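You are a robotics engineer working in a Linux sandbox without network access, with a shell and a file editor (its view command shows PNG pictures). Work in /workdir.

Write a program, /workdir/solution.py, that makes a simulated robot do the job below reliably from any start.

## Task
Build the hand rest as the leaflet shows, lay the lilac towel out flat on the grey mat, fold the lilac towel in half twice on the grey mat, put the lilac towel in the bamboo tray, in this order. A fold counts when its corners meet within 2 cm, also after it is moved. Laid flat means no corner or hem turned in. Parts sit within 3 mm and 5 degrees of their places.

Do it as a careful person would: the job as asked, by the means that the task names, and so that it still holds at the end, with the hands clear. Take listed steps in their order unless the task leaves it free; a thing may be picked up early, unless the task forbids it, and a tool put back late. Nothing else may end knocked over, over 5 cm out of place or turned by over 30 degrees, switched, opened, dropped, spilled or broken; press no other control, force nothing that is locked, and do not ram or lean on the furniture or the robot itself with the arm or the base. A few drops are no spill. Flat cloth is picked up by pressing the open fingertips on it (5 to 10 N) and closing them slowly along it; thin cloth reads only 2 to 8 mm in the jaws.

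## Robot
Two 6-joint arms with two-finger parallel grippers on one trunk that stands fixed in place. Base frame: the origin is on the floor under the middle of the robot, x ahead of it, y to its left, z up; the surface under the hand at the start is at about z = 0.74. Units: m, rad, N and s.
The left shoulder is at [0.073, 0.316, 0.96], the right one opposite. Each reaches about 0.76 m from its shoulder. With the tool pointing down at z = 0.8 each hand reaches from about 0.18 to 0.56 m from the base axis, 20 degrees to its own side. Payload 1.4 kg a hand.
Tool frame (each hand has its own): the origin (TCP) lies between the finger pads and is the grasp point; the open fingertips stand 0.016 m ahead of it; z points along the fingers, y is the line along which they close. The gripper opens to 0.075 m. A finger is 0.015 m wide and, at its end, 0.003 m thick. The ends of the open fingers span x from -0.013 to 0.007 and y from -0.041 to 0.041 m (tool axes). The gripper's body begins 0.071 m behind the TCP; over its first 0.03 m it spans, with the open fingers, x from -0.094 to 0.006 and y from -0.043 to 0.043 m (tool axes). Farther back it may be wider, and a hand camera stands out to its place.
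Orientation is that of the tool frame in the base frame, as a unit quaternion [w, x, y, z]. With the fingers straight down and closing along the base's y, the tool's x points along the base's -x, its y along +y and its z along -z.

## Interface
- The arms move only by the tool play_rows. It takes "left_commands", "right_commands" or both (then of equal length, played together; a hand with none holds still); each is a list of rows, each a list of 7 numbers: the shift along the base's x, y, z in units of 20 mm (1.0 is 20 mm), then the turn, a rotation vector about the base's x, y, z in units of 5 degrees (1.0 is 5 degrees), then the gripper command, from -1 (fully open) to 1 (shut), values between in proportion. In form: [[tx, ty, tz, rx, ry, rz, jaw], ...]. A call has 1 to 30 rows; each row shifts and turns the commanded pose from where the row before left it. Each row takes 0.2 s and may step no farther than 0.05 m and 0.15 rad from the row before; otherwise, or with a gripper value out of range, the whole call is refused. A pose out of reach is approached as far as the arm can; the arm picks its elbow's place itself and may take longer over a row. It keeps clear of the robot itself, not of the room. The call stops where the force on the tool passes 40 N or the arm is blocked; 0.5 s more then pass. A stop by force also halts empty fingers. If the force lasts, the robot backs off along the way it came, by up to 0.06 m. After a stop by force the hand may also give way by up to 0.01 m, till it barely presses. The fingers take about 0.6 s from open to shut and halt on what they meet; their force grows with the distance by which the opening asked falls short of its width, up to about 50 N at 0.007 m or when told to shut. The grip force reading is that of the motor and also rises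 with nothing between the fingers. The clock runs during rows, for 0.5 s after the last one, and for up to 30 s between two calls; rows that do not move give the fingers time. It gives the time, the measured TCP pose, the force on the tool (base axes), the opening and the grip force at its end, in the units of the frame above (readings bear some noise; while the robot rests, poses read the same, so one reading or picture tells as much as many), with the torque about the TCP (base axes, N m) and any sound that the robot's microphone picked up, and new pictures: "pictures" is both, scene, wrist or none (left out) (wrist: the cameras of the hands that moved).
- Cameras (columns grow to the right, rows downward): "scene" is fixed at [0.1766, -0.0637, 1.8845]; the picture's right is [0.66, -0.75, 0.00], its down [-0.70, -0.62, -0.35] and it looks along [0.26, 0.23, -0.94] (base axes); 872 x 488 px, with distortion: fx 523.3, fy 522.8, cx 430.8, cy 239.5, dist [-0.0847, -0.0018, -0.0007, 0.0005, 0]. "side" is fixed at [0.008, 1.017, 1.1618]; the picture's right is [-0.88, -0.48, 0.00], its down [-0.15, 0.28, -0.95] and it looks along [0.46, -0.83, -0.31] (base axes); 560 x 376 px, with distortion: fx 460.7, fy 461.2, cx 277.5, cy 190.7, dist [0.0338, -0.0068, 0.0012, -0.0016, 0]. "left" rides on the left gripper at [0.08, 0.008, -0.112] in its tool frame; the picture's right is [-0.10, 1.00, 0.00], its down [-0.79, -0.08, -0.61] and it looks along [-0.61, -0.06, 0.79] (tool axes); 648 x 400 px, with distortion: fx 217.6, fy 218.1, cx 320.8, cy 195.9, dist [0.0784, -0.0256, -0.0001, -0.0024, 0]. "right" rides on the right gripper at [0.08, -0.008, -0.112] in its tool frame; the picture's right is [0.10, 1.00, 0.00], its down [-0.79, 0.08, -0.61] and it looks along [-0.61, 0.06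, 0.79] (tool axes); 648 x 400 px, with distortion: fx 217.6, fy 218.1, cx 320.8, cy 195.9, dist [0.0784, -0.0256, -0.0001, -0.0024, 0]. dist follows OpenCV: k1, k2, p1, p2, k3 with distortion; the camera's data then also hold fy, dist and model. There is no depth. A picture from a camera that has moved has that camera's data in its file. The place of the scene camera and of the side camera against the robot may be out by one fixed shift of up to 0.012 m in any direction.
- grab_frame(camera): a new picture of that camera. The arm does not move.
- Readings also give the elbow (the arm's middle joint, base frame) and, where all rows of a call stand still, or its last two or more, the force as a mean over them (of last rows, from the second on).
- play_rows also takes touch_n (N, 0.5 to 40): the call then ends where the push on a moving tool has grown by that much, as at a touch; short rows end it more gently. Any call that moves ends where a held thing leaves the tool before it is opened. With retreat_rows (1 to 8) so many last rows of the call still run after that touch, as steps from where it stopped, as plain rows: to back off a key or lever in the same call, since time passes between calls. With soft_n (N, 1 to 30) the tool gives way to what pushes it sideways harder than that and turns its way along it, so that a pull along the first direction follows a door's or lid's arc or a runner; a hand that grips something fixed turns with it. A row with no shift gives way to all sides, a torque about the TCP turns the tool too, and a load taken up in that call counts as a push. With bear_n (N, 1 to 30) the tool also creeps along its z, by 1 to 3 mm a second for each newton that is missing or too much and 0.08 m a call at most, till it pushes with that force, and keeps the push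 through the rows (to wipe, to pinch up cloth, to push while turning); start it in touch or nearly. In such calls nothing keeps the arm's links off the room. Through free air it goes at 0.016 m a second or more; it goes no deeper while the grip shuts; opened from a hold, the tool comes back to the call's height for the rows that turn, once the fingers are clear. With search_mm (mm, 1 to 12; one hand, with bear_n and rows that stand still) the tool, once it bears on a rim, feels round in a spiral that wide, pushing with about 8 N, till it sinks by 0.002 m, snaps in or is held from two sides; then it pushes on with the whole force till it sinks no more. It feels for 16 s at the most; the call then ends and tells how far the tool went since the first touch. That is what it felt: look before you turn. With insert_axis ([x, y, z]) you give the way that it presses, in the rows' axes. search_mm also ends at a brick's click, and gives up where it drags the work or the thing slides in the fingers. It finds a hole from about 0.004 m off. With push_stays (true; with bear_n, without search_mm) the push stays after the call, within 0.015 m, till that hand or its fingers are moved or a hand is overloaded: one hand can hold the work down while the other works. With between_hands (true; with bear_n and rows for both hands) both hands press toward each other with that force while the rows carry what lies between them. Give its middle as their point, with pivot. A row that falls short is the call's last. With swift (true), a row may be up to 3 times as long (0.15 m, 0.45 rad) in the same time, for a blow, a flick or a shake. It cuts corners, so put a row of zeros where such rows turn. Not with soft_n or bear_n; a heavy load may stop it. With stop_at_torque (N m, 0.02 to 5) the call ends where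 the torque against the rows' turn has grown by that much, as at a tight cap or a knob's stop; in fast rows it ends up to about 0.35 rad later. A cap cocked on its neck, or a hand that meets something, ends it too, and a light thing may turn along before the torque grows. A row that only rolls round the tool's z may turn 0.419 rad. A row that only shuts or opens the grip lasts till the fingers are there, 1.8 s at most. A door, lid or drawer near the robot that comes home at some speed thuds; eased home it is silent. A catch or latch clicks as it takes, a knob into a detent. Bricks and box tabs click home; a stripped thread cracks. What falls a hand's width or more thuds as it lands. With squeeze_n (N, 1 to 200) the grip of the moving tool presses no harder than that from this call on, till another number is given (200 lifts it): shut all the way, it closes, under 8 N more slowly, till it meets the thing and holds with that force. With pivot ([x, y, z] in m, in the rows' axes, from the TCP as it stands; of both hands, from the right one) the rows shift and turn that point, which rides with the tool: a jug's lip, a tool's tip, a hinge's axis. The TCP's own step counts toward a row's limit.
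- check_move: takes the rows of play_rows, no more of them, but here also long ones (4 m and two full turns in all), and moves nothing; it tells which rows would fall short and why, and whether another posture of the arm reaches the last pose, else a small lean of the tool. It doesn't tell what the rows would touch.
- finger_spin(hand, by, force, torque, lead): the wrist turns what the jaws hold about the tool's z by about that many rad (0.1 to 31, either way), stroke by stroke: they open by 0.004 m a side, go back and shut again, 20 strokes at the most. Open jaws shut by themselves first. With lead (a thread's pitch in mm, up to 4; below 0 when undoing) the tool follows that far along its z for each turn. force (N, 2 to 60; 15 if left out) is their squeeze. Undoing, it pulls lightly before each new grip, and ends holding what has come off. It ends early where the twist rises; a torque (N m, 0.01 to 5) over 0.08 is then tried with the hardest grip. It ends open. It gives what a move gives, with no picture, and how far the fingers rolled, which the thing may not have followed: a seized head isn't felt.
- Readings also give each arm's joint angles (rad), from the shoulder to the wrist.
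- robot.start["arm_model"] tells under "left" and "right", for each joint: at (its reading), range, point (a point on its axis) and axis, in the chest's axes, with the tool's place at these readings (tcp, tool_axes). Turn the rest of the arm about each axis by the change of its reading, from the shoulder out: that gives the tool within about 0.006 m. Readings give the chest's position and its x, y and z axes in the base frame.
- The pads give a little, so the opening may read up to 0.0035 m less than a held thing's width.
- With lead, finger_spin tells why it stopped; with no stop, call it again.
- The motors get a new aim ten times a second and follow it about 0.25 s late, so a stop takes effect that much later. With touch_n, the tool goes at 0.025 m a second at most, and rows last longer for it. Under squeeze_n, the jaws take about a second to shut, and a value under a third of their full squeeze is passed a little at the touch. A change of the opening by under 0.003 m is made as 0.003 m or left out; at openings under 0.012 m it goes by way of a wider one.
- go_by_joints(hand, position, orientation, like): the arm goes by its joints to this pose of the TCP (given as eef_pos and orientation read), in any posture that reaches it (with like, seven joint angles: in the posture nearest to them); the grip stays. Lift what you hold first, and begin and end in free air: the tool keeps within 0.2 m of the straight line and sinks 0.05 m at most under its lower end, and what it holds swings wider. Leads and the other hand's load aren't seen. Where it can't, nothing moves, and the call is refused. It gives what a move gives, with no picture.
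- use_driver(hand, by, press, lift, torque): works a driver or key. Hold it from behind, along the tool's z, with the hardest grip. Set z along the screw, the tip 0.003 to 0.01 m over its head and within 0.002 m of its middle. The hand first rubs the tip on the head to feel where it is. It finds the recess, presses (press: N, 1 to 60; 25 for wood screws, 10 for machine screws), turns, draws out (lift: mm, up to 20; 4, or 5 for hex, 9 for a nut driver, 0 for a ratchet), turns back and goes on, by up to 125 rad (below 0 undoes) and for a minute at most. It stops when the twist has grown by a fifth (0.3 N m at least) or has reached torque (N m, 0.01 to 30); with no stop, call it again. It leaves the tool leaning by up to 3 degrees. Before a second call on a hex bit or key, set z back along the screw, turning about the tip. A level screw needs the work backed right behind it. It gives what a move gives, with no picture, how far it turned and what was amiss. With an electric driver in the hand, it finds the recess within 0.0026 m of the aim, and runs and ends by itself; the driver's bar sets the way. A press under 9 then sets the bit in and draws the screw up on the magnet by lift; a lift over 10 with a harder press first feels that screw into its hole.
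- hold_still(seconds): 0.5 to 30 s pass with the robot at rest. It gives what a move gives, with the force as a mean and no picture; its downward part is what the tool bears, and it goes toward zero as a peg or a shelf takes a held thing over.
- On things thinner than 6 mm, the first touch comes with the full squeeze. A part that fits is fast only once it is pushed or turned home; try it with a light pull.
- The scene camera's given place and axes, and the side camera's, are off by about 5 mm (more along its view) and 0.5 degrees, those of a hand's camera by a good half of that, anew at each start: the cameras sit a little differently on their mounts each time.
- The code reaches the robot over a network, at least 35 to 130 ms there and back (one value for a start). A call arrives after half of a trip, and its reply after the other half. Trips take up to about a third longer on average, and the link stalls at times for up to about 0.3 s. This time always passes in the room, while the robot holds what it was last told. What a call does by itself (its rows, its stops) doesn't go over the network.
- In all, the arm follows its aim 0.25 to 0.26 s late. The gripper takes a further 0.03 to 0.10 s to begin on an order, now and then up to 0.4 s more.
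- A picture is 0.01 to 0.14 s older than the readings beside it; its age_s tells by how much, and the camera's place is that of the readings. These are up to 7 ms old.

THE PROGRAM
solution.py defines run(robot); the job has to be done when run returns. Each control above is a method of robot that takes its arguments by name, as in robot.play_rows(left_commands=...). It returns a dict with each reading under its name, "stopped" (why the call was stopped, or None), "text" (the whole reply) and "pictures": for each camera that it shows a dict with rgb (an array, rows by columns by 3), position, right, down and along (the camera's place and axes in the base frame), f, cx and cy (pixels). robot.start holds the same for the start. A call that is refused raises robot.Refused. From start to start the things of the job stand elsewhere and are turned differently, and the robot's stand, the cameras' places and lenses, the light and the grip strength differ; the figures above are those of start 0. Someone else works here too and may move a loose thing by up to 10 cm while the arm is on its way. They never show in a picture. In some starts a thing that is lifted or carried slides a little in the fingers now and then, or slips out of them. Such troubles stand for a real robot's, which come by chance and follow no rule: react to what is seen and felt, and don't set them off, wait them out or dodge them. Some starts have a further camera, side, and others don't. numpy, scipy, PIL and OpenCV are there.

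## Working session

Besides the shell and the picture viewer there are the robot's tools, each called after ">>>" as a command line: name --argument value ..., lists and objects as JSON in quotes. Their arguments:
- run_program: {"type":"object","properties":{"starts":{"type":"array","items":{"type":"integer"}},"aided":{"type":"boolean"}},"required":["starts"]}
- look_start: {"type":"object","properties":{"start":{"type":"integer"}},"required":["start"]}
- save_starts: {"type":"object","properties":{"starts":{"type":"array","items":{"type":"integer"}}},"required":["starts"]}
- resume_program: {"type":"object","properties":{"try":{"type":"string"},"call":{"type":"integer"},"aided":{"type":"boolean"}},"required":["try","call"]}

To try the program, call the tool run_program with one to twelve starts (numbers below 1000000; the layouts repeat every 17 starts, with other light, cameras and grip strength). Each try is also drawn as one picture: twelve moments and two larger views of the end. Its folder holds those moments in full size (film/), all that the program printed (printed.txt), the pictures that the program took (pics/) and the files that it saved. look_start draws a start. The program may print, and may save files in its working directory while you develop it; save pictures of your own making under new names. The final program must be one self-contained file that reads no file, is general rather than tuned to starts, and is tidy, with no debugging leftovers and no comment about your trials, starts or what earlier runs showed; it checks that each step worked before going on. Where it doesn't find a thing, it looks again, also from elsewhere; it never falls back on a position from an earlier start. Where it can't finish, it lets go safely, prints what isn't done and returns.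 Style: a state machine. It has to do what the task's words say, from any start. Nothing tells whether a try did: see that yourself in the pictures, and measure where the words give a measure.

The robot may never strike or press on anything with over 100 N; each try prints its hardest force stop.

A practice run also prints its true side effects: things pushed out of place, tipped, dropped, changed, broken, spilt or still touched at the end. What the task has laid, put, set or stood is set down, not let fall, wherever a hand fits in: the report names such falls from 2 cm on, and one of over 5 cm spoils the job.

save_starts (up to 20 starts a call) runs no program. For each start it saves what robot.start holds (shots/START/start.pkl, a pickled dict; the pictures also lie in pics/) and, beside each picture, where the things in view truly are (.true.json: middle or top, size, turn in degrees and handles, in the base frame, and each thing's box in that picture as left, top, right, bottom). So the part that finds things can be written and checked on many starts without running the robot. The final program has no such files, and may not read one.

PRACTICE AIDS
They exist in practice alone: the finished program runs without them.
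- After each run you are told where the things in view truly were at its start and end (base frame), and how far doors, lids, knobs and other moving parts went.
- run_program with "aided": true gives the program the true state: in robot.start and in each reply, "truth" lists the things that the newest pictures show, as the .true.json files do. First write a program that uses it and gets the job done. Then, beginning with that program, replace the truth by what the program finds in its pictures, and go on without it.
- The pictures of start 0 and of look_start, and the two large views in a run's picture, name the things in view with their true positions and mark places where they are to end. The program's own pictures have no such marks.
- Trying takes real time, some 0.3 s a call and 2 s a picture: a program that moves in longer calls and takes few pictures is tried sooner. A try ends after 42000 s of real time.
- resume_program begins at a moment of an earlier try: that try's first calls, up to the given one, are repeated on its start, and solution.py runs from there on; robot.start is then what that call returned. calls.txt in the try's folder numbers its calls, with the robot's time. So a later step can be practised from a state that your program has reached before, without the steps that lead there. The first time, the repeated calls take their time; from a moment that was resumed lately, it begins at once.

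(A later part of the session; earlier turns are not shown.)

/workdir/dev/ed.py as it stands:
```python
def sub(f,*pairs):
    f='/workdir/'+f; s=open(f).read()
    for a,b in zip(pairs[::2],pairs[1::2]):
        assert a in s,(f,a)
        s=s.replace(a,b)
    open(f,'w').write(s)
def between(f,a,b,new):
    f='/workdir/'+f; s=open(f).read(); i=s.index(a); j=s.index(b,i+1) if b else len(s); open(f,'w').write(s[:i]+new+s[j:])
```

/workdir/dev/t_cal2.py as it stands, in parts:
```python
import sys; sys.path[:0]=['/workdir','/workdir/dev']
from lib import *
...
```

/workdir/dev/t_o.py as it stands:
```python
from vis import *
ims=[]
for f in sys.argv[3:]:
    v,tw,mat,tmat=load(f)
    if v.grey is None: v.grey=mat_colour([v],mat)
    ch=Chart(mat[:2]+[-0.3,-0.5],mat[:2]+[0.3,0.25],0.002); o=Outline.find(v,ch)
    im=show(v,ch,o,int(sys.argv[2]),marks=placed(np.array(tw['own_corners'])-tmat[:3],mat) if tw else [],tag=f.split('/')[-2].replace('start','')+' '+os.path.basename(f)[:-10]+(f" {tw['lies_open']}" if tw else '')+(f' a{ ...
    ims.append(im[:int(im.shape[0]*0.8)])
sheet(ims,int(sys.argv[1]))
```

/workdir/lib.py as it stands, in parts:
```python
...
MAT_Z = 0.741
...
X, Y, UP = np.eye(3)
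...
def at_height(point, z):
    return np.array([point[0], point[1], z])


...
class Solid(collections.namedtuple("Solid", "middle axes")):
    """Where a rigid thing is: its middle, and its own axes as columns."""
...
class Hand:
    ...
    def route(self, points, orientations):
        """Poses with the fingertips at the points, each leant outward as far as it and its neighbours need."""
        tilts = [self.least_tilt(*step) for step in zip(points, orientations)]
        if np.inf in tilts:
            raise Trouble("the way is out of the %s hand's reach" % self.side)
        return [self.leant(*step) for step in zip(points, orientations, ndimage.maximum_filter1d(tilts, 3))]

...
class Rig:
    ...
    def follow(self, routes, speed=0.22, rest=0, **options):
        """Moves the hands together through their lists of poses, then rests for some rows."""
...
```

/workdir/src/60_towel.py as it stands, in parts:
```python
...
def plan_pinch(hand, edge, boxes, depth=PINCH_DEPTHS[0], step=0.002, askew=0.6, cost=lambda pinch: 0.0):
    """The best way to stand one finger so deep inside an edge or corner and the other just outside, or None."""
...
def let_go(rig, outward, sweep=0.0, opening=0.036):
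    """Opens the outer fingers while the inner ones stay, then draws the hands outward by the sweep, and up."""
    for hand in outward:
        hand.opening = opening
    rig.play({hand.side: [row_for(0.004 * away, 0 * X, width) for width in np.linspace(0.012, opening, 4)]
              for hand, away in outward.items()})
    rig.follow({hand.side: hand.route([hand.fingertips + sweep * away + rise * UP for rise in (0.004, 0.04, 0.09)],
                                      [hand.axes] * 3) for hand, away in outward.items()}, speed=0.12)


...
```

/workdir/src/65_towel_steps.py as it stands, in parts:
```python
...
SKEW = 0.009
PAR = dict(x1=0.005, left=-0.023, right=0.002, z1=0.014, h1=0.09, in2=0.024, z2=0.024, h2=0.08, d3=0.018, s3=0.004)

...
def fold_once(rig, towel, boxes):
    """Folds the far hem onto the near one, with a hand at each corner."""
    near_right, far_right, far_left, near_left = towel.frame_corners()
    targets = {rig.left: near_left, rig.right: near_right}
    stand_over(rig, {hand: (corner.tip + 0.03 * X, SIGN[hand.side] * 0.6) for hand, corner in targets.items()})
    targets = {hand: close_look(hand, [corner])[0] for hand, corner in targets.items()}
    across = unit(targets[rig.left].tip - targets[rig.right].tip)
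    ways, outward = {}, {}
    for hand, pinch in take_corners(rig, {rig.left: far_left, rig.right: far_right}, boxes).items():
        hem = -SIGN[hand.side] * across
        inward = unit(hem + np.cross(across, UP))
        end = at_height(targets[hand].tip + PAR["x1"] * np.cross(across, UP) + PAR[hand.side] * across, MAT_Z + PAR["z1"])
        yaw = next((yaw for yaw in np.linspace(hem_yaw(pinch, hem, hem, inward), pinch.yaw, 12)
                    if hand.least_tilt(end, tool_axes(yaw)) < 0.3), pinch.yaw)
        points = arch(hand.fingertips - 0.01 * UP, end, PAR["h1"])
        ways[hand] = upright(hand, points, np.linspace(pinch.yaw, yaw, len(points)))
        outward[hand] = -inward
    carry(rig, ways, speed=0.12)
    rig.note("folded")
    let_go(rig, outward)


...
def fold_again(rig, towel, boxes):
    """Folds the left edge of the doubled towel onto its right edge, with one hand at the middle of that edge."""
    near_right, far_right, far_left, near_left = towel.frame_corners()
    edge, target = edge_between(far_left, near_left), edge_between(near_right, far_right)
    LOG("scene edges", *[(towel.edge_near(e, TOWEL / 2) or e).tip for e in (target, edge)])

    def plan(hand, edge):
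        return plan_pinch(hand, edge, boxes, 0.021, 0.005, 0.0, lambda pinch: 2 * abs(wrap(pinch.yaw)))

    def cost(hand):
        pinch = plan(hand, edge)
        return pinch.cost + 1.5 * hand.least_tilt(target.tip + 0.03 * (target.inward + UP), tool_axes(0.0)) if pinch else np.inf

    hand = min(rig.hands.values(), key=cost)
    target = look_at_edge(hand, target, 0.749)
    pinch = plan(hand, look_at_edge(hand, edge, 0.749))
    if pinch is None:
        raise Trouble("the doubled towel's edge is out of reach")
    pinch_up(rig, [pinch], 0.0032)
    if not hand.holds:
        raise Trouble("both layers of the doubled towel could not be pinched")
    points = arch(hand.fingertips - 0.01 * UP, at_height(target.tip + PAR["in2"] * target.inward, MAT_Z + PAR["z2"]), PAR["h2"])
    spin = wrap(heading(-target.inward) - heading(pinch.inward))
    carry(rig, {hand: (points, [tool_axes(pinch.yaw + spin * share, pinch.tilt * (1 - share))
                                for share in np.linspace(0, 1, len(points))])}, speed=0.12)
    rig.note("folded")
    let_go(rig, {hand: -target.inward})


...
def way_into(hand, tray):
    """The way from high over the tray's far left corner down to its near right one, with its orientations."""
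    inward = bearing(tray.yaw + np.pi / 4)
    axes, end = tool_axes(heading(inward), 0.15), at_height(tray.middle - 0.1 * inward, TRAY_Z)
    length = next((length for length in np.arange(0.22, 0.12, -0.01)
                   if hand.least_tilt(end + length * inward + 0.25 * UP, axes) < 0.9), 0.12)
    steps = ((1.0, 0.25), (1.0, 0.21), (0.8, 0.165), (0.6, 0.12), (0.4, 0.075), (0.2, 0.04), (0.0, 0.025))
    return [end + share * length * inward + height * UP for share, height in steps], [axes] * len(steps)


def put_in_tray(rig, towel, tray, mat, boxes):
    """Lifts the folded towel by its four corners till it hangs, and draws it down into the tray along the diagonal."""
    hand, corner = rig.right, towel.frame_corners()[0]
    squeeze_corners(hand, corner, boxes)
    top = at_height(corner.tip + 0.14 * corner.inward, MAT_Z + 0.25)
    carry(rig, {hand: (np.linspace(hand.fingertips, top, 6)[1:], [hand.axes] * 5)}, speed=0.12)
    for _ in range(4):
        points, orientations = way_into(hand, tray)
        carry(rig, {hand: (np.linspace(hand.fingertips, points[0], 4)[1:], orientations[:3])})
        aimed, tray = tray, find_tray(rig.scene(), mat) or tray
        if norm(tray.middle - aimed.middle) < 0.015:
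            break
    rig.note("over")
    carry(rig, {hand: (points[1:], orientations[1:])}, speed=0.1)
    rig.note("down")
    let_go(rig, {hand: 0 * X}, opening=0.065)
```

```bash
cd /workdir && python3 dev/s_t.py 047 700; python3 dev/s_f.py 047 | head -90; echo; cat dev/sv.sh; sed -n 1,40p dev/t_z.py
```

```text
1 t=478.3 k F p p !(the post is not in the hand) p ! p p c @209:0.32 dragr @224:0.96 hang @249:0.97 F1 @273:0.5g13 F2 @292:0.26g23 TRAY w6.3 @314:0.25g31 CHECK
2 t=478.1 k F p p p c @183:0.36 dragr @198:0.97 !(a corner of the towel is not where it was) @234:0.91 hang @257:0.98 F1 @281:0.5g14 F2 @300:0.26g21 TRAY w5.4 @324:0.24g22 CHECK
3 t=708.9 k C F !(the foot is not in the hand) F p p p c @220:0.35 dragr @235:0.94 hang @273:0.99 F1 @297:0.51g17 F2 @316:0.32 dragl @332:0.33 dragl @348:0.3 dragl @376:0.4 dragr @393:0.32 dragl @409:0.46 dragr @427:0.4 !(lay the towel out flat, fold the towel once,)
4 t=639.0 k F !(the foot is not in the hand) F p p p c @204:0.34 dragr @219:0.85 dragr @237:0.61 hang !(the way is out of the right hand's reach) @262:0.72 hang ! @286:1.0 F1 ! @309:0.51 hang ! @346:0.54 hang ! @371:0.53 hang ! @395:0.98 F1 ! @418:0.51 hang !(the way is out of the left hand's reach) @443:1.0 !(fold the towel once, fold the towel again, p)
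5 t=605.5 k F p p p c @189:0.35 dragr @204:0.94 hang @229:0.98 F1 !(the way is out of the right hand's reach) @253:0.5 hang @276:0.52 hang @300:0.5 hang @324:0.97 hang @348:0.99 F1 @371:0.5g11 F2 @389:0.26g21 TRAY w6.5 @414:0.24g22 CHECK
6 t=458.3 k F p p p c @201:0.32 dragr @216:0.94 hang !(the way is out of the left hand's reach) @242:0.98 F1 @264:0.5g11 F2 @282:0.26g18 TRAY w7.2 @304:0.23g28 CHECK
8 t=446.0 k F p p p c @190:0.33 dragr @205:0.89 hang @230:0.99 F1 @253:0.5g11 F2 @271:0.26g16 TRAY w8.5 @293:0.23g13 CHECK
9 t=590.3 k F p p p c @178:0.37 dragr @193:0.57 hang !(the way is out of the left hand's reach) @220:0.97 F1 ! @243:0.49 hang ! @267:0.52 hang @290:0.52 hang ! @315:0.99 F1 ! @338:0.5 dragr @354:0.44 dragr @371:0.46 dragr @388:0.5 !(lay the towel out flat, fold the towel once,)
11 t=482.6 k k F p p p c @212:0.33 dragr @227:0.97 hang !(the way is out of the right hand's reach) @253:0.99 F1 @275:0.52g17 F2 @293:0.28g24 TRAY w6.4 @316:0.23g17 CHECK
12 t=454.3 k F p p p c @188:0.36 dragr @203:0.96 hang @241:1.0 F1 @265:0.49g16 F2 @283:0.26g13 TRAY w8.7 @306:0.22g18 CHECK
14 t=427.5 k F p p p c @183:0.35 dragr @198:0.92 hang !(the way is out of the right hand's reach) @224:1.0 F1 @246:0.49g12 F2 @264:0.27g18 TRAY w8.1 @286:0.23g17 CHECK
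15 t=1272.5 k C F p p p c !(the cushion would not go home) c ! c ! c ! c @902:0.3 dragr @917:0.96 !(the way is out of the left hand's reach) @938:0.97 !(a corner of the towel is not where it was) @959:0.95 dragl @975:0.47 dragr @1004:0.45 dragl @1022:0.68 dragl @1039:0.75 dragl @1056:0.73 !(lay the towel out flat, fold the towel once,)

  1 flat nl 339,178 fl 297,-3 fr 276,-299 nr -10,-278 | F1h L 10,-17 R 14,0 | F1 L -2,-4 R 7,-11 (moved 0,0 -5,-4)
      sec fold 7,-12,8 5,5,20 13,13,23  G25
      sec area 8,-13,8 5,1,12 7,10,21  G23
      put pinc -2,-1,5 4,6,15 11,14,22  G19
      put over -4,-2,1 -8,3,13 -9,11,24  G14
      put down -3,-2,4 0,5,16 6,14,24  G18
      put area -11,-1,5 -22,11,9 -21,24,16  G31
  2 flat nl 332,123 fl 285,14 fr 306,-281 nr 25,-288 | F1h L 13,-22 R 8,-1 | F1 L 2,-14 R 9,-8 (moved 0,-1 -9,-5)
      sec fold 9,-11,11 15,-12,23 8,-3,28  G19
      sec area 10,-11,6 15,-15,11 8,-5,19  G21
      put pinc -2,0,10 0,-1,25 2,6,29  G7
      put over -8,0,5 -19,-1,15 -19,6,20  G19
      put down -4,0,9 -7,1,23 -5,8,28  G9
      put area -3,-5,5 -13,-6,16 -20,10,13  G22
  3 flat nl 341,232 fl 293,2 fr 286,-295 nr -4,-291 | F1h L 4,-23 R 6,-1 | F1 L -8,-15 R -1,-12 (moved 0,0 0,0)
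      sec fold 0,-8,11 1,8,13 -30,120,2  G131
      sec area 0,-8,11 1,7,13 -29,120,1  G131
  4 flat nl 239,125 fl 296,8 fr 300,-290 nr 5,-289 | F1h L 11,-22 R 7,1 | F1 L -19,-16 R -2,-9 (moved 0,0 1,-1)
  4 flat nl 239,124 fl 294,-5 fr 287,-303 nr -6,-286 | F1h L 11,-22 R 11,0 | F1 L -18,-16 R 3,-10 (moved 0,1 -1,0)
  5 flat nl 285,127 fl 291,-35 fr 251,-329 nr -34,-288 | F1h L 3,-19 R 6,3 | F1 L -10,-5 R -7,-3 (moved 0,0 -1,1)
  5 flat nl 285,128 fl 295,8 fr 298,-288 nr 5,-289 | F1h L 5,-18 R 4,3 | F1 L -7,-9 R 0,-4 (moved 1,0 -1,-1)
      sec fold 0,-4,10 7,6,12 30,11,33  G33
      sec area 0,-5,9 6,4,12 20,4,17  G21
      put pinc -2,-4,8 8,5,16 16,12,18  G24
      put over -7,-3,3 -6,4,16 -3,11,25  G14
      put down -3,-3,8 6,6,17 14,13,21  G23
      put area -11,-4,11 -10,8,23 -6,18,33  G22
  6 flat nl 297,167 fl 294,16 fr 300,-280 nr 5,-283 | F1h L 9,-20 R 3,3 | F1 L 0,-11 R -4,-9 (moved 0,2 2,-2)
      sec fold -4,-8,12 3,3,24 11,11,31  G24
      sec area -4,-8,8 1,1,12 7,7,18  G18
      put pinc -6,-4,6 1,3,13 9,11,23  G21
      put over -10,-2,-4 -8,0,9 -12,9,25  G15
      put down -10,-1,5 -1,2,11 8,12,26  G22
      put area -16,0,-5 -18,15,-1 -16,23,17  G28
  8 flat nl 285,124 fl 297,12 fr 305,-285 nr 10,-285 | F1h L 5,-21 R 3,3 | F1 L -5,-10 R -4,-8 (moved 2,1 0,-1)
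      sec fold -4,-7,8 5,-5,20 15,3,26  G21
      sec area -4,-8,6 4,-9,12 11,-1,18  G16
      put pinc -1,-6,2 0,-5,12 6,9,35  G16
      put over -4,-6,2 -10,-5,10 -21,6,30  G21
      put down -1,-5,3 -1,-4,13 3,9,35  G14
      put area -6,-10,0 -4,-12,10 -8,1,26  G13
  9 flat nl 250,125 fl 294,21 fr 302,-277 nr 13,-280 | F1h L 22,-18 R 9,3 | F1 L -8,-14 R 4,-4 (moved -6,-2 -4,-2)
  9 flat nl 251,121 fl 291,25 fr 305,-273 nr 11,-285 | F1h L 4,-22 R 9,1 | F1 L -4,-17 R 2,-8 (moved 0,2 -1,0)
 11 flat nl 288,123 fl 295,12 fr 308,-285 nr 10,-287 | F1h L 2,-22 R 9,3 | F1 L -9,-12 R -7,-16 (moved 1,0 0,0)
      sec fold -7,-14,9 3,-5,14 17,1,20  G28
      sec area -7,-14,7 2,-7,13 15,-3,19  G24
      put pinc -9,-11,5 0,-3,24 12,9,37  G29
      put over -7,-10,-8 -15,-6,14 -16,5,31  G17
      put down -10,-11,1 -3,-4,21 8,7,33  G25
      put area -14,-10,0 -11,-4,15 -4,4,30  G17
 12 flat nl 287,174 fl 297,11 fr 302,-286 nr 7,-285 | F1h L 15,-23 R 6,3 | F1 L -3,-16 R 4,-4 (moved 1,1 0,-1)
      sec fold 4,-5,10 3,6,26 12,12,29  G18
      sec area 5,-5,10 3,-3,17 11,7,20  G13
      put pinc 3,0,0 2,-3,10 11,9,34  G15
      put over -1,-1,5 -8,-5,10 -19,4,34  G19
      put down 3,1,4 1,-2,14 10,9,38  G14
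      put area 3,-6,7 -5,-4,17 -7,10,27  G18
 14 flat nl 285,122 fl 296,14 fr 304,-283 nr 8,-286 | F1h L 3,-20 R 1,4 | F1 L -7,-10 R 0,-2 (moved 2,2 0,0)
      sec fold 0,-4,10 9,0,19 20,8,26  G23
      sec area -1,-5,8 7,-3,12 15,4,19  G18
      put pinc 0,1,5 6,7,28 16,11,30  G19
      put over -3,-2,3 -14,4,23 -8,9,32  G14
      put down -1,-1,5 2,5,29 12,11,33  G17
      put area -4,-6,5 -10,-2,17 -9,11,30  G17
#!/bin/bash
# sv.sh RUNDIR first count cols size : towel surveys
cd /workdir; python3 dev/t_o.py $4 $5 $(ls runs/$1/s*_survey_towel_scene.pkl | tail -n +$2 | head -$3)
from vis import *
# t_z.py cols size half files : zoomed top views round the towel
ims=[]
for f in sys.argv[4:]:
    v,tw,mat,tmat=load(f); c=placed(np.array(tw['own_corners'])-tmat[:3],mat); W=int(sys.argv[2]); h=float(sys.argv[3])
    tag=f.split('/')[-2].replace('start','')+' '+os.path.basename(f)[:12]
    if f.endswith('scene.pkl'):
        m=placed(np.array(tw['centre'])-tmat[:3],mat); ims.append(show(v,Chart.around(m,h,0.001),None,W,z=0.752,marks=c,tag=tag))
    else: ims.append(overlay(v,[c],[324,200],200,W,tag))
sheet(ims,int(sys.argv[1]))
```

```bash
cd /workdir && cat src/55_transfer.py src/57_assembly.py
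```

```text
# ---------------------------------------------------------------------------------------------
# Moving rigid parts
# ---------------------------------------------------------------------------------------------

LIFTS = (0.004, 0.012, 0.035, 0.06, 0.09, 0.12)
Grip = collections.namedtuple("Grip", "cost tool opening width lifts", defaults=[LIFTS[1:]])
Plan = collections.namedtuple("Plan", "cost thing grip goal lift")
NUDGES = np.vstack([0 * X, 0.0035 * arc(np.array([0, 3, 1, 4, 2, 5]) * np.pi / 3),
                    0.007 * arc(np.array([0, 4, 2, 6, 1, 5, 3, 7]) * np.pi / 4)])


def clearance(points, boxes):
    """The least distance from the points to any of the boxes."""
    return min([np.linalg.norm(np.maximum(np.abs(solid.own(points)) - size / 2, 0), axis=1).min()
                for solid, size in boxes], default=1.0)


def box_points(size):
    return np.array(list(itertools.product(*[np.linspace(-s / 2, s / 2, 2 + int(s / 0.02)) for s in size])))


def way_between(start, goal, lift):
    """A thing's places from over its start to over its goal, all at the height of the lift."""
    level = max(start.middle[2] + lift, goal.middle[2] + min(lift, 0.015))
    steps = [start.toward(goal, share) for share in np.linspace(0, 1, 9)]
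    return [step.raised(level - step.middle[2]) for step in steps]


def plan_transfer(hand, size, choices, goals, boxes):
    """The cheapest way to take a thing by one of the (thing, grip) choices to one of the (cost, place) goals."""
    shape = box_points(size)

    def fits(tool, opening, margin):
        points = tool.points(hand_shape(opening))
        return hand.reaches(*tool) and points[:, 2].min() > TABLE_Z + 0.001 and clearance(points, boxes) > margin

    def stands_at(place, grip, opening, margin):
        return all(fits(place.raised(height).carrying(grip.tool), opening, margin) for height in (0.0, 0.05))

    def passes(plan, margin):
        way = way_between(plan.thing, plan.goal, plan.lift)
        return (stands_at(plan.goal, plan.grip, plan.grip.width + 0.016, margin)
                and all(clearance(step.points(shape), boxes) > margin + 0.003 for step in way[1:-1])
                and all(fits(step.carrying(plan.grip.tool), plan.grip.width, 0.004) for step in way))

    plans = []
    for margin, penalty in ((0.01, 0.0), (0.002, 0.5)):
        takes = [(thing, grip) for thing, grip in choices if stands_at(thing, grip, grip.opening, margin)]
        for (thing, grip), (cost, goal) in itertools.product(takes, goals):
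            cost += penalty + grip.cost + 0.04 * np.arccos(np.clip(np.sum(thing.axes * goal.axes) / 2 - 0.5, -1, 1))
            plans += [(Plan(cost + 4 * lift, thing, grip, goal, lift), margin) for lift in grip.lifts]
    return next((plan for plan, margin in sorted(plans, key=lambda pair: pair[0].cost) if passes(plan, margin)), None)


class Load:
    """A part on its way in a hand; offset is where the tool is in the part's own frame."""

    def __init__(self, hand, plan, name):
        self.hand, self.plan, self.name, self.offset = hand, plan, name, plan.grip.tool
        self.origin = plan.thing

    def __enter__(self):
        return self

    def __exit__(self, kind, *_):
        """Whatever went wrong, a part that is still in the hand is set down where it was taken."""
        if kind and self.hand.opening == 0.0:
            with contextlib.suppress(Trouble):
                self.check()
                self.go([self.place.raised(0.02)] + way_between(self.origin, self.plan.goal, self.plan.lift)[::-1],
                        speed=0.12)
                self.lower(self.origin, 0.01)
            self.release()

    @property
    def place(self):
        return self.hand.pose.carrying(self.offset.relative(Solid.level(0 * X)))

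    def seen_at(self, place):
        self.offset = place.relative(self.hand.pose)

    def check(self):
        if abs(self.hand.width - self.plan.grip.width) > 0.008:
            raise Trouble("the %s is not in the hand" % self.name)

    def hover(self, place, *points):
        """The picture from the open hand round this place of the part, drawn back till the points show."""
        tool = place.carrying(self.offset)
        behind = max([tool.own(point)[0] - 0.07 for point in points] + [0.0])
        back = at_height(tool.axes[:, 0], 0.0)
        self.hand.opening = self.plan.grip.opening
        for share in np.linspace(1, 0, 5):
            position = tool.middle + back * share * behind / (back @ back)
            if self.hand.reaches(position, tool.axes, 0.05):
                break
        self.hand.travel(position, tool.axes)
        return self.hand.look()

    def take(self, thing, height, squeeze):
        """Goes down round the part from just above it and closes the jaws."""
        hand, tool = self.hand, thing.carrying(self.offset)
        hand.settle(*tool.raised(height))
        for _ in range(2):
            hand.move(*tool, touch_n=5)
            if hand.position[2] < tool.middle[2] + 0.003:
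                break
        if hand.position[2] > tool.middle[2] + 0.006:
            raise Trouble("the fingers met something over the %s" % self.name)
        hand.grip(0.0, squeeze_n=squeeze)
        hand.rig.note("took")
        self.origin = thing
        self.check()

    def go(self, places, **options):
        stopped = self.hand.rig.follow({self.hand.side: [place.carrying(self.offset) for place in places]}, **options)
        self.check()
        return stopped

    def carry(self, goal):
        """Lifts the part and takes it to over its goal."""
        way = way_between(self.plan.thing, goal, self.plan.lift)
        shift = at_height(self.place.middle - way[0].middle, 0.0)
        way = [step.nudged(np.r_[shift * share, 0, 0, 0]) for step, share in zip(way, np.linspace(1, 0, len(way)))]
        for places, speed in ((way[:1], 0.1), (way[1:], 0.15)):
            if self.go(places, speed=speed) and norm(self.place.middle - places[-1].middle) > 0.012:
                raise Trouble("the %s was stopped on its way" % self.name)

    def lower(self, goal, height):
        """Lowers the part from this height over its goal till it touches; gives how far above the goal that is."""
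        self.hand.settle(*goal.raised(height).carrying(self.offset))
        self.go([goal.raised(-0.01)], touch_n=4)
        return self.place.middle[2] - goal.middle[2]

    def press(self, goal, force, **options):
        """Pushes the part down with this force; gives how far above its goal it then is."""
        self.hand.rig.play({self.hand.side: [row_for(0 * X, 0 * X, 0.0)] * 6}, bear_n=force, insert_axis=[0, 0, -1],
                           **options)
        self.check()
        return self.place.middle[2] - goal.middle[2]

    def fit_into(self, seat, depth, aside, sight):
        """Pushes the part home in a seat so deep; sight(seat) finds the seat anew from just above it.

        The part is first set on the rim beside the seat, so that how far it sinks is known by feel."""
        rim = seat.raised(depth).nudged(np.r_[aside, 0, 0, 0])
        self.lower(rim, 0.012)
        rim_height = self.press(rim, 6) + 0.0015
        if abs(rim_height) > 0.015:
            raise Trouble("the %s did not meet its seat" % self.name)
        self.seen_at(self.place.raised(-rim_height))
        self.hand.rig.log("rim", rim_height)
        for nudge in NUDGES:
            self.go([self.place.raised(0.008), seat.raised(depth + 0.012)], speed=0.08, rest=1)
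            seat = sight(seat)
            aim = Solid(seat.points(nudge), seat.axes)
            self.lower(aim, depth + 0.005)
            high = self.press(aim, 7)
            if high < depth - 0.004:
                high = self.press(aim, 16)
            self.hand.rig.log("pressed", high, self.place.middle - seat.middle)
            self.hand.rig.note("pressed")
            if -0.012 < high < 0.002:
                return self.release()
        raise Trouble("the %s would not go home" % self.name)

    def release(self):
        self.hand.grip(min(self.plan.grip.opening, self.plan.grip.width + 0.016), rows=4)
        self.hand.rig.follow({self.hand.side: self.hand.over(*self.hand.pose)[:3]}, speed=0.12)
# ---------------------------------------------------------------------------------------------
# Building the hand rest
# ---------------------------------------------------------------------------------------------

OFF_MAT = 0.12
SPINS = np.arange(0, 2 * np.pi, np.pi / 10)


def tips_at(point, axes):
    """The tool with the lowest corner of its fingertips at the point's height, and their middle over the point."""
    ends = np.array([[-0.011, 0, TIP], [0.007, 0, TIP]]) @ axes.T
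    return Solid(point - at_height(ends.mean(0), ends[:, 2].min()), axes)


def foot_grips():
    """Across the foot's middle; or, only to slide it, by the middle hole and an end hole or a long side."""
    for half, tilt in itertools.product((0.0, np.pi), np.arange(0.0, 0.6, 0.05)):
        yield Grip(0.5 * tilt + 0.1, tips_at(-0.004 * UP, tool_axes(half, tilt)), OPEN, 0.069, LIFTS)
        for (across, opening, width), sign in itertools.product(((X, 0.067, 0.051), (Y, 0.041, 0.027)), (1, -1)):
            point = at_height(sign * across * (opening / 2 + 0.0015), FOOT[2] / 2 - 0.008)
            tool = tips_at(point, tool_axes(heading(across) - np.pi / 2 + half, tilt))
            yield Grip(0.5 * abs(tilt - 0.1) + 0.1 * across[1], tool, opening, width, LIFTS[:1])


def post_grip(tilt, below=0.012):
    return Grip(tilt, Solid((POST_LENGTH / 2 - below) * UP + 0.003 * -X, tool_axes(0.0, tilt)), 0.046, 0.021)


def cushion_grips():
    """Across the cushion's middle, where it has no leaning to tip in the fingers."""
    for tilt in np.arange(0.0, 0.6, 0.05):
        axes = tool_axes(0.0, tilt)
        yield Grip(tilt, Solid(-0.003 * X + 0.002 * UP, axes), OPEN, 0.053)


def spine(middles, yaw, size):
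    """Points along the middle line of a long part, for each of its places."""
    return middles[:, None] + np.linspace(-0.5, 0.5, 9)[:, None] * (size[0] - 0.7 * size[1]) * bearing(yaw)[:2]


def least_on(bench, field, middles, yaw, size):
    """The least that a field of distances leaves beside a long part, for each of its places."""
    return sample(field, bench.chart.cells(spine(middles, yaw, size))).min(1) - 0.55 * size[1]


def spot_costs(hand, bench, middles, yaw, size, off_mat):
    """What speaks against these places for a long part: being near the mat, or too far or too near for the arm."""
    outward = middles - SHOULDER[hand.side][:2]
    crowding = np.maximum(0, off_mat - least_on(bench, bench.off_mat, middles, yaw, size))
    return (100 * crowding ** 2 + 15 * np.maximum(0, np.linalg.norm(outward, axis=1) - 0.44)
            + 8 * np.maximum(0, 0.28 - spine(middles, yaw, size)[..., 0].min(1))
            + 0.1 * np.abs(wrap(yaw - np.arctan2(outward[:, 1], outward[:, 0]), np.pi)))


def spots_for(hand, bench, thing, size, room, off_mat, sliding=False):
    """The best free place for a long part at each turn, with its cost; when sliding, with a free way there."""
    middles, spots = bench.chart.points[::4, ::4].reshape(-1, 2), []
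    shift = middles - thing.middle[:2]
    for twist in np.linspace(-np.pi / 2, np.pi / 2, 13):
        free = least_on(bench, room, middles, thing.yaw + twist, size)
        cost = (spot_costs(hand, bench, middles, thing.yaw + twist, size, off_mat) + 10 * (free < 0.012)
                + 12 * np.maximum(0, 0.03 - free) + 0.3 * np.linalg.norm(shift, axis=1))
        for share in np.linspace(0.2, 0.85, 5) if sliding else []:
            cost += 10 * (least_on(bench, room, middles - (1 - share) * shift, thing.yaw + share * twist, size) < 0.005)
        if cost.min() < 10:
            spots.append((cost.min(), Solid.level(at_height(middles[cost.argmin()], thing.middle[2]), thing.yaw + twist)))
    return spots


def foot_spots(hand, bench, sliding, *gone):
    return spots_for(hand, bench, bench.foot, FOOT, bench.room((bench.foot, FOOT), *gone), OFF_MAT, sliding)


def foot_cost(hand, bench, foot):
    return spot_costs(hand, bench, foot.middle[None, :2], foot.yaw, FOOT, OFF_MAT)[0]


def cushion_is_in_the_way(hand, bench):
    """Whether the foot would find a much better place if the cushion were gone."""
    now, then = (min([cost for cost, _ in foot_spots(hand, bench, False, *gone)], default=10.0)
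                 for gone in ([], [(bench.cushion, CUSHION)]))
    return then < min(now, foot_cost(hand, bench, bench.foot)) - 0.4


def plan_foot(hand, bench):
    """A move that takes the foot to a place clearly better for building and for the towel; None if there is none."""
    here = foot_cost(hand, bench, bench.foot)
    spots = [(cost, spot) for sliding in (True, False) for cost, spot in foot_spots(hand, bench, sliding)
             if cost < here - 0.3]
    return plan_transfer(hand, FOOT, [(bench.foot, grip) for grip in foot_grips()], spots, bench.obstacles(bench.foot))


def seen_again(fit, view, guess, name):
    solid, share = fit_about(fit, view, guess)
    LOG("share", name, share, solid.middle - guess.middle)
    if share < 0.62:
        raise Trouble("the %s is not where it was" % name)
    return solid


def move_foot(hand, plan):
    with Load(hand, plan, "foot") as load:
        foot = seen_again(fit_foot, load.hover(plan.thing.raised(0.024)), plan.thing, "foot")
        hand.rig.log("foot", foot, plan)
        load.take(foot, 0.018, 25 if plan.lift < 0.01 else 200)
        load.seen_at(Solid(at_height(load.place.middle, plan.thing.middle[2]), foot.axes))
        load.carry(plan.goal)
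        hand.rig.note("carried")
        load.lower(plan.goal, min(plan.lift, 0.008))
        load.release()


def take_post(load, bench, post):
    """Looks at the post again from above and takes it."""
    others = [other for other in bench.posts + bench.seated() if other is not post]
    seen = post_near(load.hover(load.plan.thing.raised(0.05)), post, others)
    load.hand.rig.log("post", seen, load.plan)
    if seen is None or stands(seen) != stands(post) or norm(seen.middle - post.middle) > 0.025:
        raise Trouble("the post is not where it was")
    twist = 0.0 if stands(post) else wrap(heading(seen.axes[:, 2]) - heading(post.axes[:, 2]), np.pi)
    seen = Solid(seen.middle, turn(twist * UP) @ load.plan.thing.axes)
    load.take(seen, 0.034, 40)
    load.seen_at(seen)


def standing_grips(hand, post):
    radial = azimuth(hand.side, post.middle)
    return [(post.spun(radial + spin), post_grip(tilt)._replace(cost=tilt + 0.05 * abs(wrap(spin))))
            for spin in SPINS for tilt in np.arange(0.0, 0.65, 0.1)]


def lying_grips(post):
    """Across a lying post by either end, with the tool leaning along it one way or the other."""
    for half, tilt in itertools.product((0.0, np.pi), np.arange(-0.65, 0.8, 0.05)):
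        thing = Solid(post.middle, turn(half * UP) @ post.axes)
        lying = lying_post(post.middle[:2], 0.0, post.middle[2] - POST[0] / 2)
        tool = tips_at(lying.middle + [0.012 * np.sign(-tilt), 0.0, -0.008], tool_axes(0.0, tilt))
        yield thing, Grip(0.3 * abs(tilt), lying.relative(tool), 0.046, 0.021)


def post_spots(hand, bench, post):
    """A few free places for a post that are in easy reach, with their costs."""
    room, points = bench.room((post, POST))[::4, ::4].ravel(), bench.chart.points[::4, ::4].reshape(-1, 2)
    cost = (10 * np.maximum(0, 0.06 - room) + 3 * np.abs(np.linalg.norm(points - SHOULDER[hand.side][:2], axis=1) - 0.37)
            + np.linalg.norm(points - post.middle[:2], axis=1) + 10 * (room < 0.025))
    for _ in range(8):
        best = cost.argmin()
        if cost[best] < 10:
            yield cost[best], points[best]
        cost = np.where(np.linalg.norm(points - points[best], axis=1) < 0.05, np.inf, cost)


def stand_post_up(hand, bench, post):
    """Stands a fallen post on its end; if it lies badly for that, lays it where that can be done."""
    choices, spots = list(lying_grips(post)), list(post_spots(hand, bench, post))
    upright = [(cost, standing_post(place).spun(spin).spun(half, Y))
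               for cost, place in spots for spin in SPINS[::2] for half in (0.0, np.pi)]
    across = [(cost, lying_post(place, azimuth(hand.side, place) + sign * np.pi / 2))
              for cost, place in spots for sign in (1, -1)]
    plan = (plan_transfer(hand, POST, choices, upright, bench.obstacles(post))
            or plan_transfer(hand, POST, choices, across, bench.obstacles(post)))
    if plan is None:
        raise Trouble("there is no way to pick a fallen post up")
    with Load(hand, plan, "post") as load:
        take_post(load, bench, post)
        load.carry(plan.goal)
        load.lower(plan.goal, 0.01)
        hand.rig.note("stood")
        load.release()


def behind_posts(view, posts):
    """The view with what these posts hide blanked out."""
    view = view.standing(view.position, view.axes)
    for post in posts:
        view.hidden = view.hidden | grown(post_pixels(view, post), 2)
    return view


def fit_one_post(hand, bench, post):
    """Takes a standing post and pushes it home in an empty hole."""
    empty = [hole for hole, filled in zip(HOLES, bench.filled) if not filled]
    hole = max(empty, key=lambda hole: norm(bench.foot.points(hole) - post.middle))
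    seat = Solid.level(seated_post(bench.foot, hole).middle, azimuth(hand.side, bench.foot.points(hole)))
    plan = plan_transfer(hand, POST, standing_grips(hand, post),
                         [(0.1 * abs(wrap(spin)), seat.spun(spin)) for spin in SPINS], bench.obstacles(post))
    if plan is None:
        raise Trouble("there is no way to take a post to the foot")

    def sight(seat):
        view = hand.look()
        held = fit_post(view, load.place, IN_HAND, on_wood=False)[0]
        foot = seen_again(fit_foot, behind_posts(view, [held] + bench.seated()),
                          bench.foot.nudged(np.r_[seat.middle - plan.goal.middle, 0, 0, 0]), "foot")
        found = Solid(seated_post(foot, hole).middle, seat.axes)
        held = fit_post(view, held.raised(found.middle[2] - seat.middle[2]), IN_HAND, on_wood=False)[0]
        hand.rig.log("over", foot, load.place.relative(held))
        hand.rig.note("over")
        load.seen_at(Solid(held.middle, load.place.axes))
        return found

    with Load(hand, plan, "post") as load:
        take_post(load, bench, post)
        aside = bench.foot.axes[:, 1] * np.copysign(0.016, bench.foot.own(SHOULDER[hand.side])[1])
        load.carry(plan.goal.nudged(np.r_[aside + HOLE_DEPTH * UP, 0, 0, 0]))
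        load.fit_into(plan.goal, HOLE_DEPTH, aside, sight)


def plan_cushion(hand, bench, goals):
    """The load of the cushion for one of the goals; a hand that must lean across it rolls it as it closes."""
    choices = [(bench.cushion.spun(half).spun(roll, X).raised(0.03 * abs(roll)),
                grip._replace(cost=grip.cost + 1.5 * abs(roll)))
               for half in (0.0, np.pi) for roll in np.arange(-0.35, 0.36, 0.07) for grip in cushion_grips()]
    plan = plan_transfer(hand, CUSHION, choices, goals, bench.obstacles(bench.cushion))
    if plan is None:
        raise Trouble("there is no way to move the cushion")
    return Load(hand, plan, "cushion")


def take_cushion(load, bench):
    view = load.hover(load.plan.thing.raised(0.06), *bench.cushion.points(BOX_CORNERS * CUSHION))
    cushion = seen_again(fit_cushion, view, bench.cushion, "cushion")
    load.hand.rig.log("cushion", cushion, 1.0, load.plan)
    load.hand.rig.note("cushion", load.hand)
    thing = cushion.carrying(bench.cushion.relative(load.plan.thing))
    load.take(thing, 0.04, 45)
    along = thing.axes[:, 0]
    load.seen_at(load.place.nudged(np.r_[along * (along @ (thing.middle - load.place.middle)), 0, 0, 0]))


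def shelve_cushion(hand, bench):
    """Sets the cushion down on the mat for the time being."""
    room = np.where(bench.off_mat < 0.02, bench.room((bench.cushion, CUSHION)), 0.0)
    spots = spots_for(hand, bench, bench.cushion, CUSHION, room, -1.0)
    with plan_cushion(hand, bench, [(cost, spot.spun(half)) for cost, spot in spots for half in (0.0, np.pi)]) as load:
        take_cushion(load, bench)
        load.carry(load.plan.goal)
        load.lower(load.plan.goal, 0.008)
        load.release()


def fit_the_cushion(hand, bench):
    """Takes the cushion and pushes its sockets home over the posts."""
    with plan_cushion(hand, bench, [(0.0, seated_cushion(bench.foot).spun(half)) for half in (0.0, np.pi)]) as load:
        goal = load.plan.goal
        view = load.hover(goal.raised(SOCKET_DEPTH + 0.004), *bench.foot.points(BOX_CORNERS * FOOT))
        foot = seen_again(fit_foot, behind_posts(view, bench.seated()), bench.foot, "foot")
        hand.rig.log("foot", foot)
        hand.rig.note("foot", hand)
        seat = seated_cushion(foot).carrying(seated_cushion(bench.foot).relative(goal))
        take_cushion(load, bench)
        aside = 0.015 * seat.axes[:, 1]
        load.carry(seat.nudged(np.r_[aside + SOCKET_DEPTH * UP, 0, 0, 0]))
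        hand.rig.note("carried")

        def sight(seat):
            held, share = fit_cushion(hand.look(), load.place, IN_HAND, (9, 4, 2))
            hand.rig.log("over", load.place.relative(held), share)
            hand.rig.note("over")
            load.seen_at(load.place.spun(load.place.relative(held).yaw))
            return seat

        load.fit_into(seat, SOCKET_DEPTH, aside, sight)
```

```bash
cd /workdir && cat > /tmp/e1.py <<'EOF'
import sys; sys.path.insert(0,'/workdir/dev')
from ed import *
sub('src/60_towel.py',
'''    rig.follow({hand.side: hand.route([hand.fingertips + sweep * away + rise * UP for rise in (0.004, 0.04, 0.09)],
                                      [hand.axes] * 3) for hand, away in outward.items()}, speed=0.12)
''',
'''    rig.follow({hand.side: [Solid(hand.position + sweep * away + rise * UP, hand.axes) for rise in (0.004, 0.06)]
                for hand, away in outward.items()}, speed=0.12)
''')
sub('src/65_towel_steps.py',
'PAR = dict(x1=0.005, left=-0.023, right=0.002, z1=0.014, h1=0.09, in2=0.024, z2=0.024, h2=0.08, d3=0.018, s3=0.004)',
'PAR = dict(xleft=0.009, xright=0.005, left=-0.020, right=0.005, z1=0.014, h1=0.09, in2=0.024, x2=-0.007, z2=0.024, h2=0.08, d2=0.024,\n           d3=0.023, s3=0.002, z3=0.025, o3=0.065)',
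'PAR["x1"]','PAR["x"+hand.side]',
'plan_pinch(hand, edge, boxes, 0.021, 0.005,','plan_pinch(hand, edge, boxes, PAR["d2"], 0.005,',
'at_height(target.tip + PAR["in2"] * target.inward, MAT_Z + PAR["z2"])','at_height(target.tip + PAR["in2"] * target.inward + PAR["x2"] * np.cross(target.inward, UP), MAT_Z + PAR["z2"])',
'(0.2, 0.04), (0.0, 0.025))','(0.2, 0.04), (0.0, PAR["z3"]))',
'opening=0.065)','opening=PAR["o3"])')
EOF
python3 /tmp/e1.py && grep -n "\[19[0-9]\]\|\[2[0-3][0-9]\]\|==" runs/047_start2/log.txt | sed -n 1,60p | tail -32; grep -n "T open" runs/047_start2/log.txt | head -8; ls runs/047_start2 | grep survey_towel | head
```

```text
86:== survey_towel call 183 t=248.9 real=324
90:== spread_towel call 184 t=248.9 real=325
95:[193] pinched s25 r p=(343 -290 753) w=2.5
97:[195] off (-0 1 3)
98:[196] dragged s26 r p=(490 162 750) w=2.2
100:== survey_towel call 198 t=273.3 real=418
101:[201] tray 0.528 (685 -383) 0
104:== spread_towel call 201 t=281.1 real=426
105:[201] pair 0.426 (260 61 745) (356 -211 745)
106:[203] look left (258 54 745) (-1 -7 0) 0.564
107:[204] look right (358 -210 745) (2 1 0) 0.905
108:[207] touch (265 56 729) (359 -203 743)
109:[213] pinched s29 l p=(278 48 730) w=0.0 r p=(366 -189 754) w=2.5
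112:[218] look left (263 34 745) (5 -20 0) 0.205
113:[220] touch (274 40 744)
114:[226] pinched s31 l p=(291 31 744) w=0.0 r p=(366 -189 754) w=2.5
116:[232] trouble s32 r p=(366 -189 754) w=2.5
119:== recover call 232 t=316.2 real=579
120:== survey_towel call 234 t=323.8 real=592
121:[235] tray 0.526 (685 -383) 0
124:== spread_towel call 235 t=323.8 real=594
125:[235] pair 0.441 (467 177 745) (612 -76 745)
126:[237] look left (471 177 745) (4 0 0) 0.845
127:[238] look right (614 -76 745) (2 -1 0) 0.843
137:== survey_towel call 257 t=355.7 real=734
142:== first_fold call 260 t=364.5 real=743
153:== survey_towel call 281 t=392.6 real=864
158:== second_fold call 284 t=401.4 real=872
169:== survey_towel call 300 t=426.4 real=970
174:== put_away call 303 t=433.9 real=977
188:== survey_towel call 324 t=472.9 real=1196
192:== check_tray call 326 t=478.1 real=1201
85:     T open 0.36 (528 -298 743) (473 -413 743) (467 -483 745) (329 -273 749) gaps 
89:     T open 0.36 (528 -298 743) (473 -413 743) (467 -483 745) (329 -273 749) gaps 
96:     T open 0.36 (528 -298 743) (473 -413 743) (466 -483 745) (343 -286 766) gaps 
99:     T open 0.97 (613 -94 744) (354 -224 744) (260 47 697) (490 156 760) gaps 
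103:     T open 0.97 (615 -82 744) (356 -210 744) (257 65 707) (505 186 753) gaps 
110:     T open 0.96 (615 -82 744) (364 -191 756) (270 55 680) (488 185 753) gaps 
115:     T open 0.91 (611 -76 744) (364 -191 756) (277 41 658) (467 177 752) gaps 
117:     T open 0.91 (611 -76 744) (365 -191 756) (274 40 657) (467 178 752) gaps 
s024_survey_towel_scene.pkl
s024_survey_towel_scene.png
s027_survey_towel_scene.pkl
s027_survey_towel_scene.png
s033_survey_towel_scene.pkl
s033_survey_towel_scene.png
s040_survey_towel_scene.pkl
s040_survey_towel_scene.png
s045_survey_towel_scene.pkl
s045_survey_towel_scene.png
```

```bash
cd /workdir && awk '/== fit_cushion/{c++} c>=1 && c<=1' runs/047_start15/log.txt | head -40 | cut -c1-260; grep -n "share cushion\|\] cushion <" runs/04[4-7]_start*/log.txt | cut -c1-170 | head -50; sed -n '/^def fit_cushion/,/^def /p' src/45_parts_sight.py; sed -n '/^def fit_about/,/^def /p' src/45_parts_sight.py
```

```text
== fit_cushion call 177 t=253.7 real=307
[179] share foot 0.938 (1 1 -1)
[179] foot <429.9 530.6 748.3 | 0.0 0.0 30.4>
[180] foot s20 l p=(408 515 827) w=74.8
     T st foot(430 529 749)y30t0 cushion(455 232 761)y-13t0 (430 529 780)t0 (490 566 780)t0 (369 494 780)t0
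[182] share cushion 0.931 (-6 1 3)
[182] cushion <452.5 231.8 763.0 | -0.4 0.1 166.7> 1 plan(from <458.2 231.0 760.0 | 0.0 -0.0 -13.2> to <429.1 529.3 821.5 | 0.0 -0.0 30.7> lift 0.09 cost 0.00 w 0.053)
[183] cushion s21 l p=(427 238 806) w=74.8
     T st foot(430 529 749)y30t0 cushion(455 232 761)y-13t0 (430 529 780)t0 (490 566 780)t0 (369 494 780)t0
[190] took s22 l p=(451 233 751) w=50.5
     T st foot(430 529 749)y30t0 cushion(457 232 761)y-14t0 (430 529 780)t0 (490 566 780)t0 (369 494 780)t0
[193] carried s23 l p=(421 543 838) w=50.5
     T st foot(430 529 749)y30t0 cushion(427 547 847)y30t0 (430 529 780)t0 (490 566 780)t0 (369 494 780)t0
[199] rim 0.00525
[201] over <-0.1 0.5 -0.0 | -0.0 0.0 3.1> 0.267
[202] over s24 l p=(428 528 829) w=50.5
     T st foot(430 529 749)y30t0 cushion(435 532 837)y30t1 (430 529 779)t0 (491 566 779)t0 (369 494 779)t0
[207] pressed 0.00974 (-0 1 10)
[208] pressed s25 l p=(428 530 822) w=50.5
     T st foot(430 529 749)y30t0 cushion(435 534 832)y27t0 (430 529 780)t1 (490 566 780)t1 (368 494 780)t1
[210] over <0.0 0.6 -0.0 | 0.0 0.0 0.0> 0.25
[211] over s26 l p=(430 530 831) w=50.5
     T st foot(430 529 749)y30t0 cushion(437 535 840)y27t0 (430 529 779)t0 (491 566 779)t0 (369 494 779)t0
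[214] pressed 0.00952 (3 2 10)
[215] pressed s27 l p=(431 531 822) w=50.5
     T st foot(430 529 749)y30t0 cushion(437 536 832)y27t0 (430 529 779)t0 (491 566 779)t0 (369 494 779)t0
[217] over <-0.0 0.6 -0.0 | 0.0 0.0 0.1> 0.273
[218] over s28 l p=(427 528 829) w=50.5
     T st foot(430 529 749)y30t0 cushion(434 533 837)y27t0 (430 529 779)t0 (491 566 779)t0 (369 494 779)t0
[224] pressed 0.00951 (-4 -1 10)
[225] pressed s29 l p=(424 528 822) w=50.5
     T st foot(430 529 749)y30t0 cushion(431 532 832)y27t0 (430 529 779)t0 (490 565 780)t0 (369 494 780)t0
[227] over <0.0 0.2 -0.0 | 0.0 0.0 -0.1> 0.273
[228] over s30 l p=(428 530 831) w=50.5
     T st foot(430 529 749)y30t0 cushion(436 534 840)y27t0 (430 529 779)t0 (491 566 779)t0 (369 494 779)t0
[234] pressed 0.00982 (-1 3 10)
[235] pressed s31 l p=(427 532 822) w=50.5
     T st foot(430 529 749)y30t0 cushion(434 536 832)y27t0 (430 529 780)t0 (490 565 780)t0 (368 494 779)t0
[237] over <0.0 0.6 -0.0 | 0.0 0.0 0.0> 0.25
[238] over s32 l p=(429 530 830) w=50.5
runs/047_start1/log.txt:92:[182] share cushion 1 (-3 2 -3)
runs/047_start1/log.txt:93:[182] cushion <512.8 440.7 756.8 | 0.0 0.0 6.8> 1 plan(from <515.7 438.7 760.0 | 0.0 -0.0 7.7> to <418.6 560.5 821.6 | 0.1 -0.0 39.4> lift 0.09
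runs/047_start11/log.txt:70:[182] share cushion 0.98 (2 2 1)
runs/047_start11/log.txt:71:[182] cushion <530.0 489.1 761.3 | 0.0 0.3 8.0> 1 plan(from <528.2 486.7 760.0 | 0.0 -0.0 7.8> to <482.5 371.2 821.5 | -0.0 -0.0 16.5> lift 0.
runs/047_start12/log.txt:68:[157] share cushion 1 (4 1 -1)
runs/047_start12/log.txt:69:[157] cushion <401.8 528.8 758.9 | -0.0 0.1 23.2> 1 plan(from <398.1 527.3 760.1 | 0.0 -0.0 23.4> to <427.8 402.2 821.5 | 0.0 -0.0 5.4> lift 0
runs/047_start14/log.txt:68:[155] share cushion 0.951 (3 4 0)
runs/047_start14/log.txt:69:[155] cushion <566.0 416.8 760.5 | 0.3 -0.4 79.5> 1 plan(from <563.2 412.5 760.0 | 0.0 0.0 -100.6> to <445.9 442.4 821.5 | 0.0 -0.0 -90.7> lif
runs/047_start15/log.txt:9:[45] share cushion 1 (1 3 -3)
runs/047_start15/log.txt:10:[45] cushion <425.1 513.3 757.2 | 0.0 -0.2 1.6> 1 plan(from <424.2 510.5 760.0 | 0.0 -0.0 1.6> to <456.2 230.1 760.0 | 0.0 0.0 -13.4> lift 0.0
runs/047_start15/log.txt:78:[182] share cushion 0.931 (-6 1 3)
runs/047_start15/log.txt:79:[182] cushion <452.5 231.8 763.0 | -0.4 0.1 166.7> 1 plan(from <458.2 231.0 760.0 | 0.0 -0.0 -13.2> to <429.1 529.3 821.5 | 0.0 -0.0 30.7> lif
runs/047_start15/log.txt:189:[348] share cushion 0.931 (1 0 3)
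runs/047_start15/log.txt:190:[348] cushion <453.6 232.5 763.3 | -0.4 0.1 163.8> 1 plan(from <453.0 232.3 760.0 | 0.0 -0.0 -16.3> to <429.0 529.3 821.5 | 0.0 -0.0 30.6> li
runs/047_start15/log.txt:300:[515] share cushion 0.941 (4 -3 3)
runs/047_start15/log.txt:301:[515] cushion <457.3 230.2 762.5 | -0.0 0.0 160.3> 1 plan(from <453.6 232.8 760.0 | 0.0 -0.0 -19.5> to <429.0 529.2 821.5 | 0.0 -0.0 30.7> li
runs/047_start15/log.txt:411:[688] share cushion 0.931 (-2 2 4)
runs/047_start15/log.txt:412:[688] cushion <458.8 230.5 764.1 | -0.2 0.0 157.2> 1 plan(from <461.1 228.9 760.0 | 0.0 -0.0 -22.9> to <428.9 529.2 821.5 | 0.0 -0.0 30.6> li
runs/047_start15/log.txt:522:[854] share cushion 0.931 (-0 -1 3)
runs/047_start15/log.txt:523:[854] cushion <455.8 231.9 763.5 | -0.3 0.1 153.6> 1 plan(from <455.8 232.7 760.0 | 0.0 -0.0 -26.1> to <429.0 529.2 821.5 | 0.0 -0.0 30.6> li
runs/047_start2/log.txt:68:[154] share cushion 0.971 (1 -2 0)
runs/047_start2/log.txt:69:[154] cushion <636.8 195.3 760.3 | -0.0 0.1 2.8> 1 plan(from <635.6 197.1 760.0 | 0.0 -0.0 3.3> to <403.5 344.7 821.6 | 0.0 -0.0 53.6> lift 0.0
runs/047_start3/log.txt:9:[47] share cushion 1 (1 4 -2)
runs/047_start3/log.txt:10:[47] cushion <495.9 527.6 758.0 | 0.1 -0.2 63.6> 1 plan(from <494.7 523.3 760.1 | 0.0 -0.0 63.5> to <477.0 269.4 760.1 | 0.0 0.0 33.5> lift 0.0
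runs/047_start3/log.txt:91:[191] share cushion 0.971 (-0 2 2)
runs/047_start3/log.txt:92:[191] cushion <475.8 268.1 761.8 | -0.2 0.4 33.4> 1 plan(from <476.1 265.7 760.0 | 0.0 -0.0 33.7> to <460.8 468.8 821.6 | 0.1 -0.0 -22.4> lift 
runs/047_start4/log.txt:81:[175] share cushion 1 (3 3 1)
runs/047_start4/log.txt:82:[175] cushion <476.7 417.7 761.0 | 0.2 -0.2 61.9> 1 plan(from <473.9 415.1 760.0 | 0.0 -0.0 61.5> to <387.2 530.3 821.5 | 0.0 0.0 32.6> lift 0.
runs/047_start5/log.txt:68:[160] share cushion 1 (0 -1 -1)
runs/047_start5/log.txt:69:[160] cushion <538.1 411.8 759.1 | -0.0 0.0 37.5> 1 plan(from <538.0 412.7 760.0 | 0.0 0.0 37.7> to <391.2 450.5 821.5 | 0.0 0.0 25.5> lift 0.0
runs/047_start6/log.txt:68:[154] share cushion 1 (0 2 -2)
runs/047_start6/log.txt:69:[154] cushion <575.6 482.8 758.0 | -0.0 0.1 17.1> 1 plan(from <575.4 481.0 760.0 | 0.0 -0.0 17.1> to <386.6 552.1 821.5 | 0.0 -0.0 32.8> lift 0
runs/047_start8/log.txt:68:[161] share cushion 1 (1 2 -2)
runs/047_start8/log.txt:69:[161] cushion <558.3 345.3 758.2 | -0.0 -0.0 173.1> 1 plan(from <556.8 342.9 760.1 | 0.0 -0.0 -7.2> to <428.5 521.5 821.5 | 0.0 -0.0 -7.4> lift
runs/047_start9/log.txt:68:[150] share cushion 1 (-0 3 0)
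runs/047_start9/log.txt:69:[150] cushion <510.8 451.7 760.2 | 0.3 -0.2 126.1> 1 plan(from <510.9 448.9 760.0 | 0.0 0.0 -53.4> to <358.1 334.3 821.5 | 0.0 -0.0 7.8> lift 0
def fit_cushion(view, guess, spread, reaches):
    tint = tints(view, 0.9)
    signal = -tint[..., 0] - tint[..., 1]

    def outlines(cushion):
        pad = Solid(cushion.points((CUSHION[2] - PAD[2]) / 2 * UP), cushion.axes)
        return [(view, signal, *box_outline(view, pad, PAD, PAD_ROUNDING))]

    return fit_solid(outlines, guess, spread, reaches, 0.03)


def silhouette(view, points):
def fit_about(fit, view, guess):
    """The best of the fits that begin at the guess and at places round it."""
    ray = unit(guess.middle - view.position)
    shifts = np.vstack([0 * X, 0.007 * arc(np.arange(6) * np.pi / 3), 0.005 * UP, -0.005 * UP, 0.008 * ray, -0.008 * ray])
    return max((fit(view, Solid(guess.middle + shift, guess.axes), ROUGHLY, (6, 3, 2)) for shift in shifts),
               key=lambda found: found[1])


def fit_foot(view, guess, spread, reaches):
```

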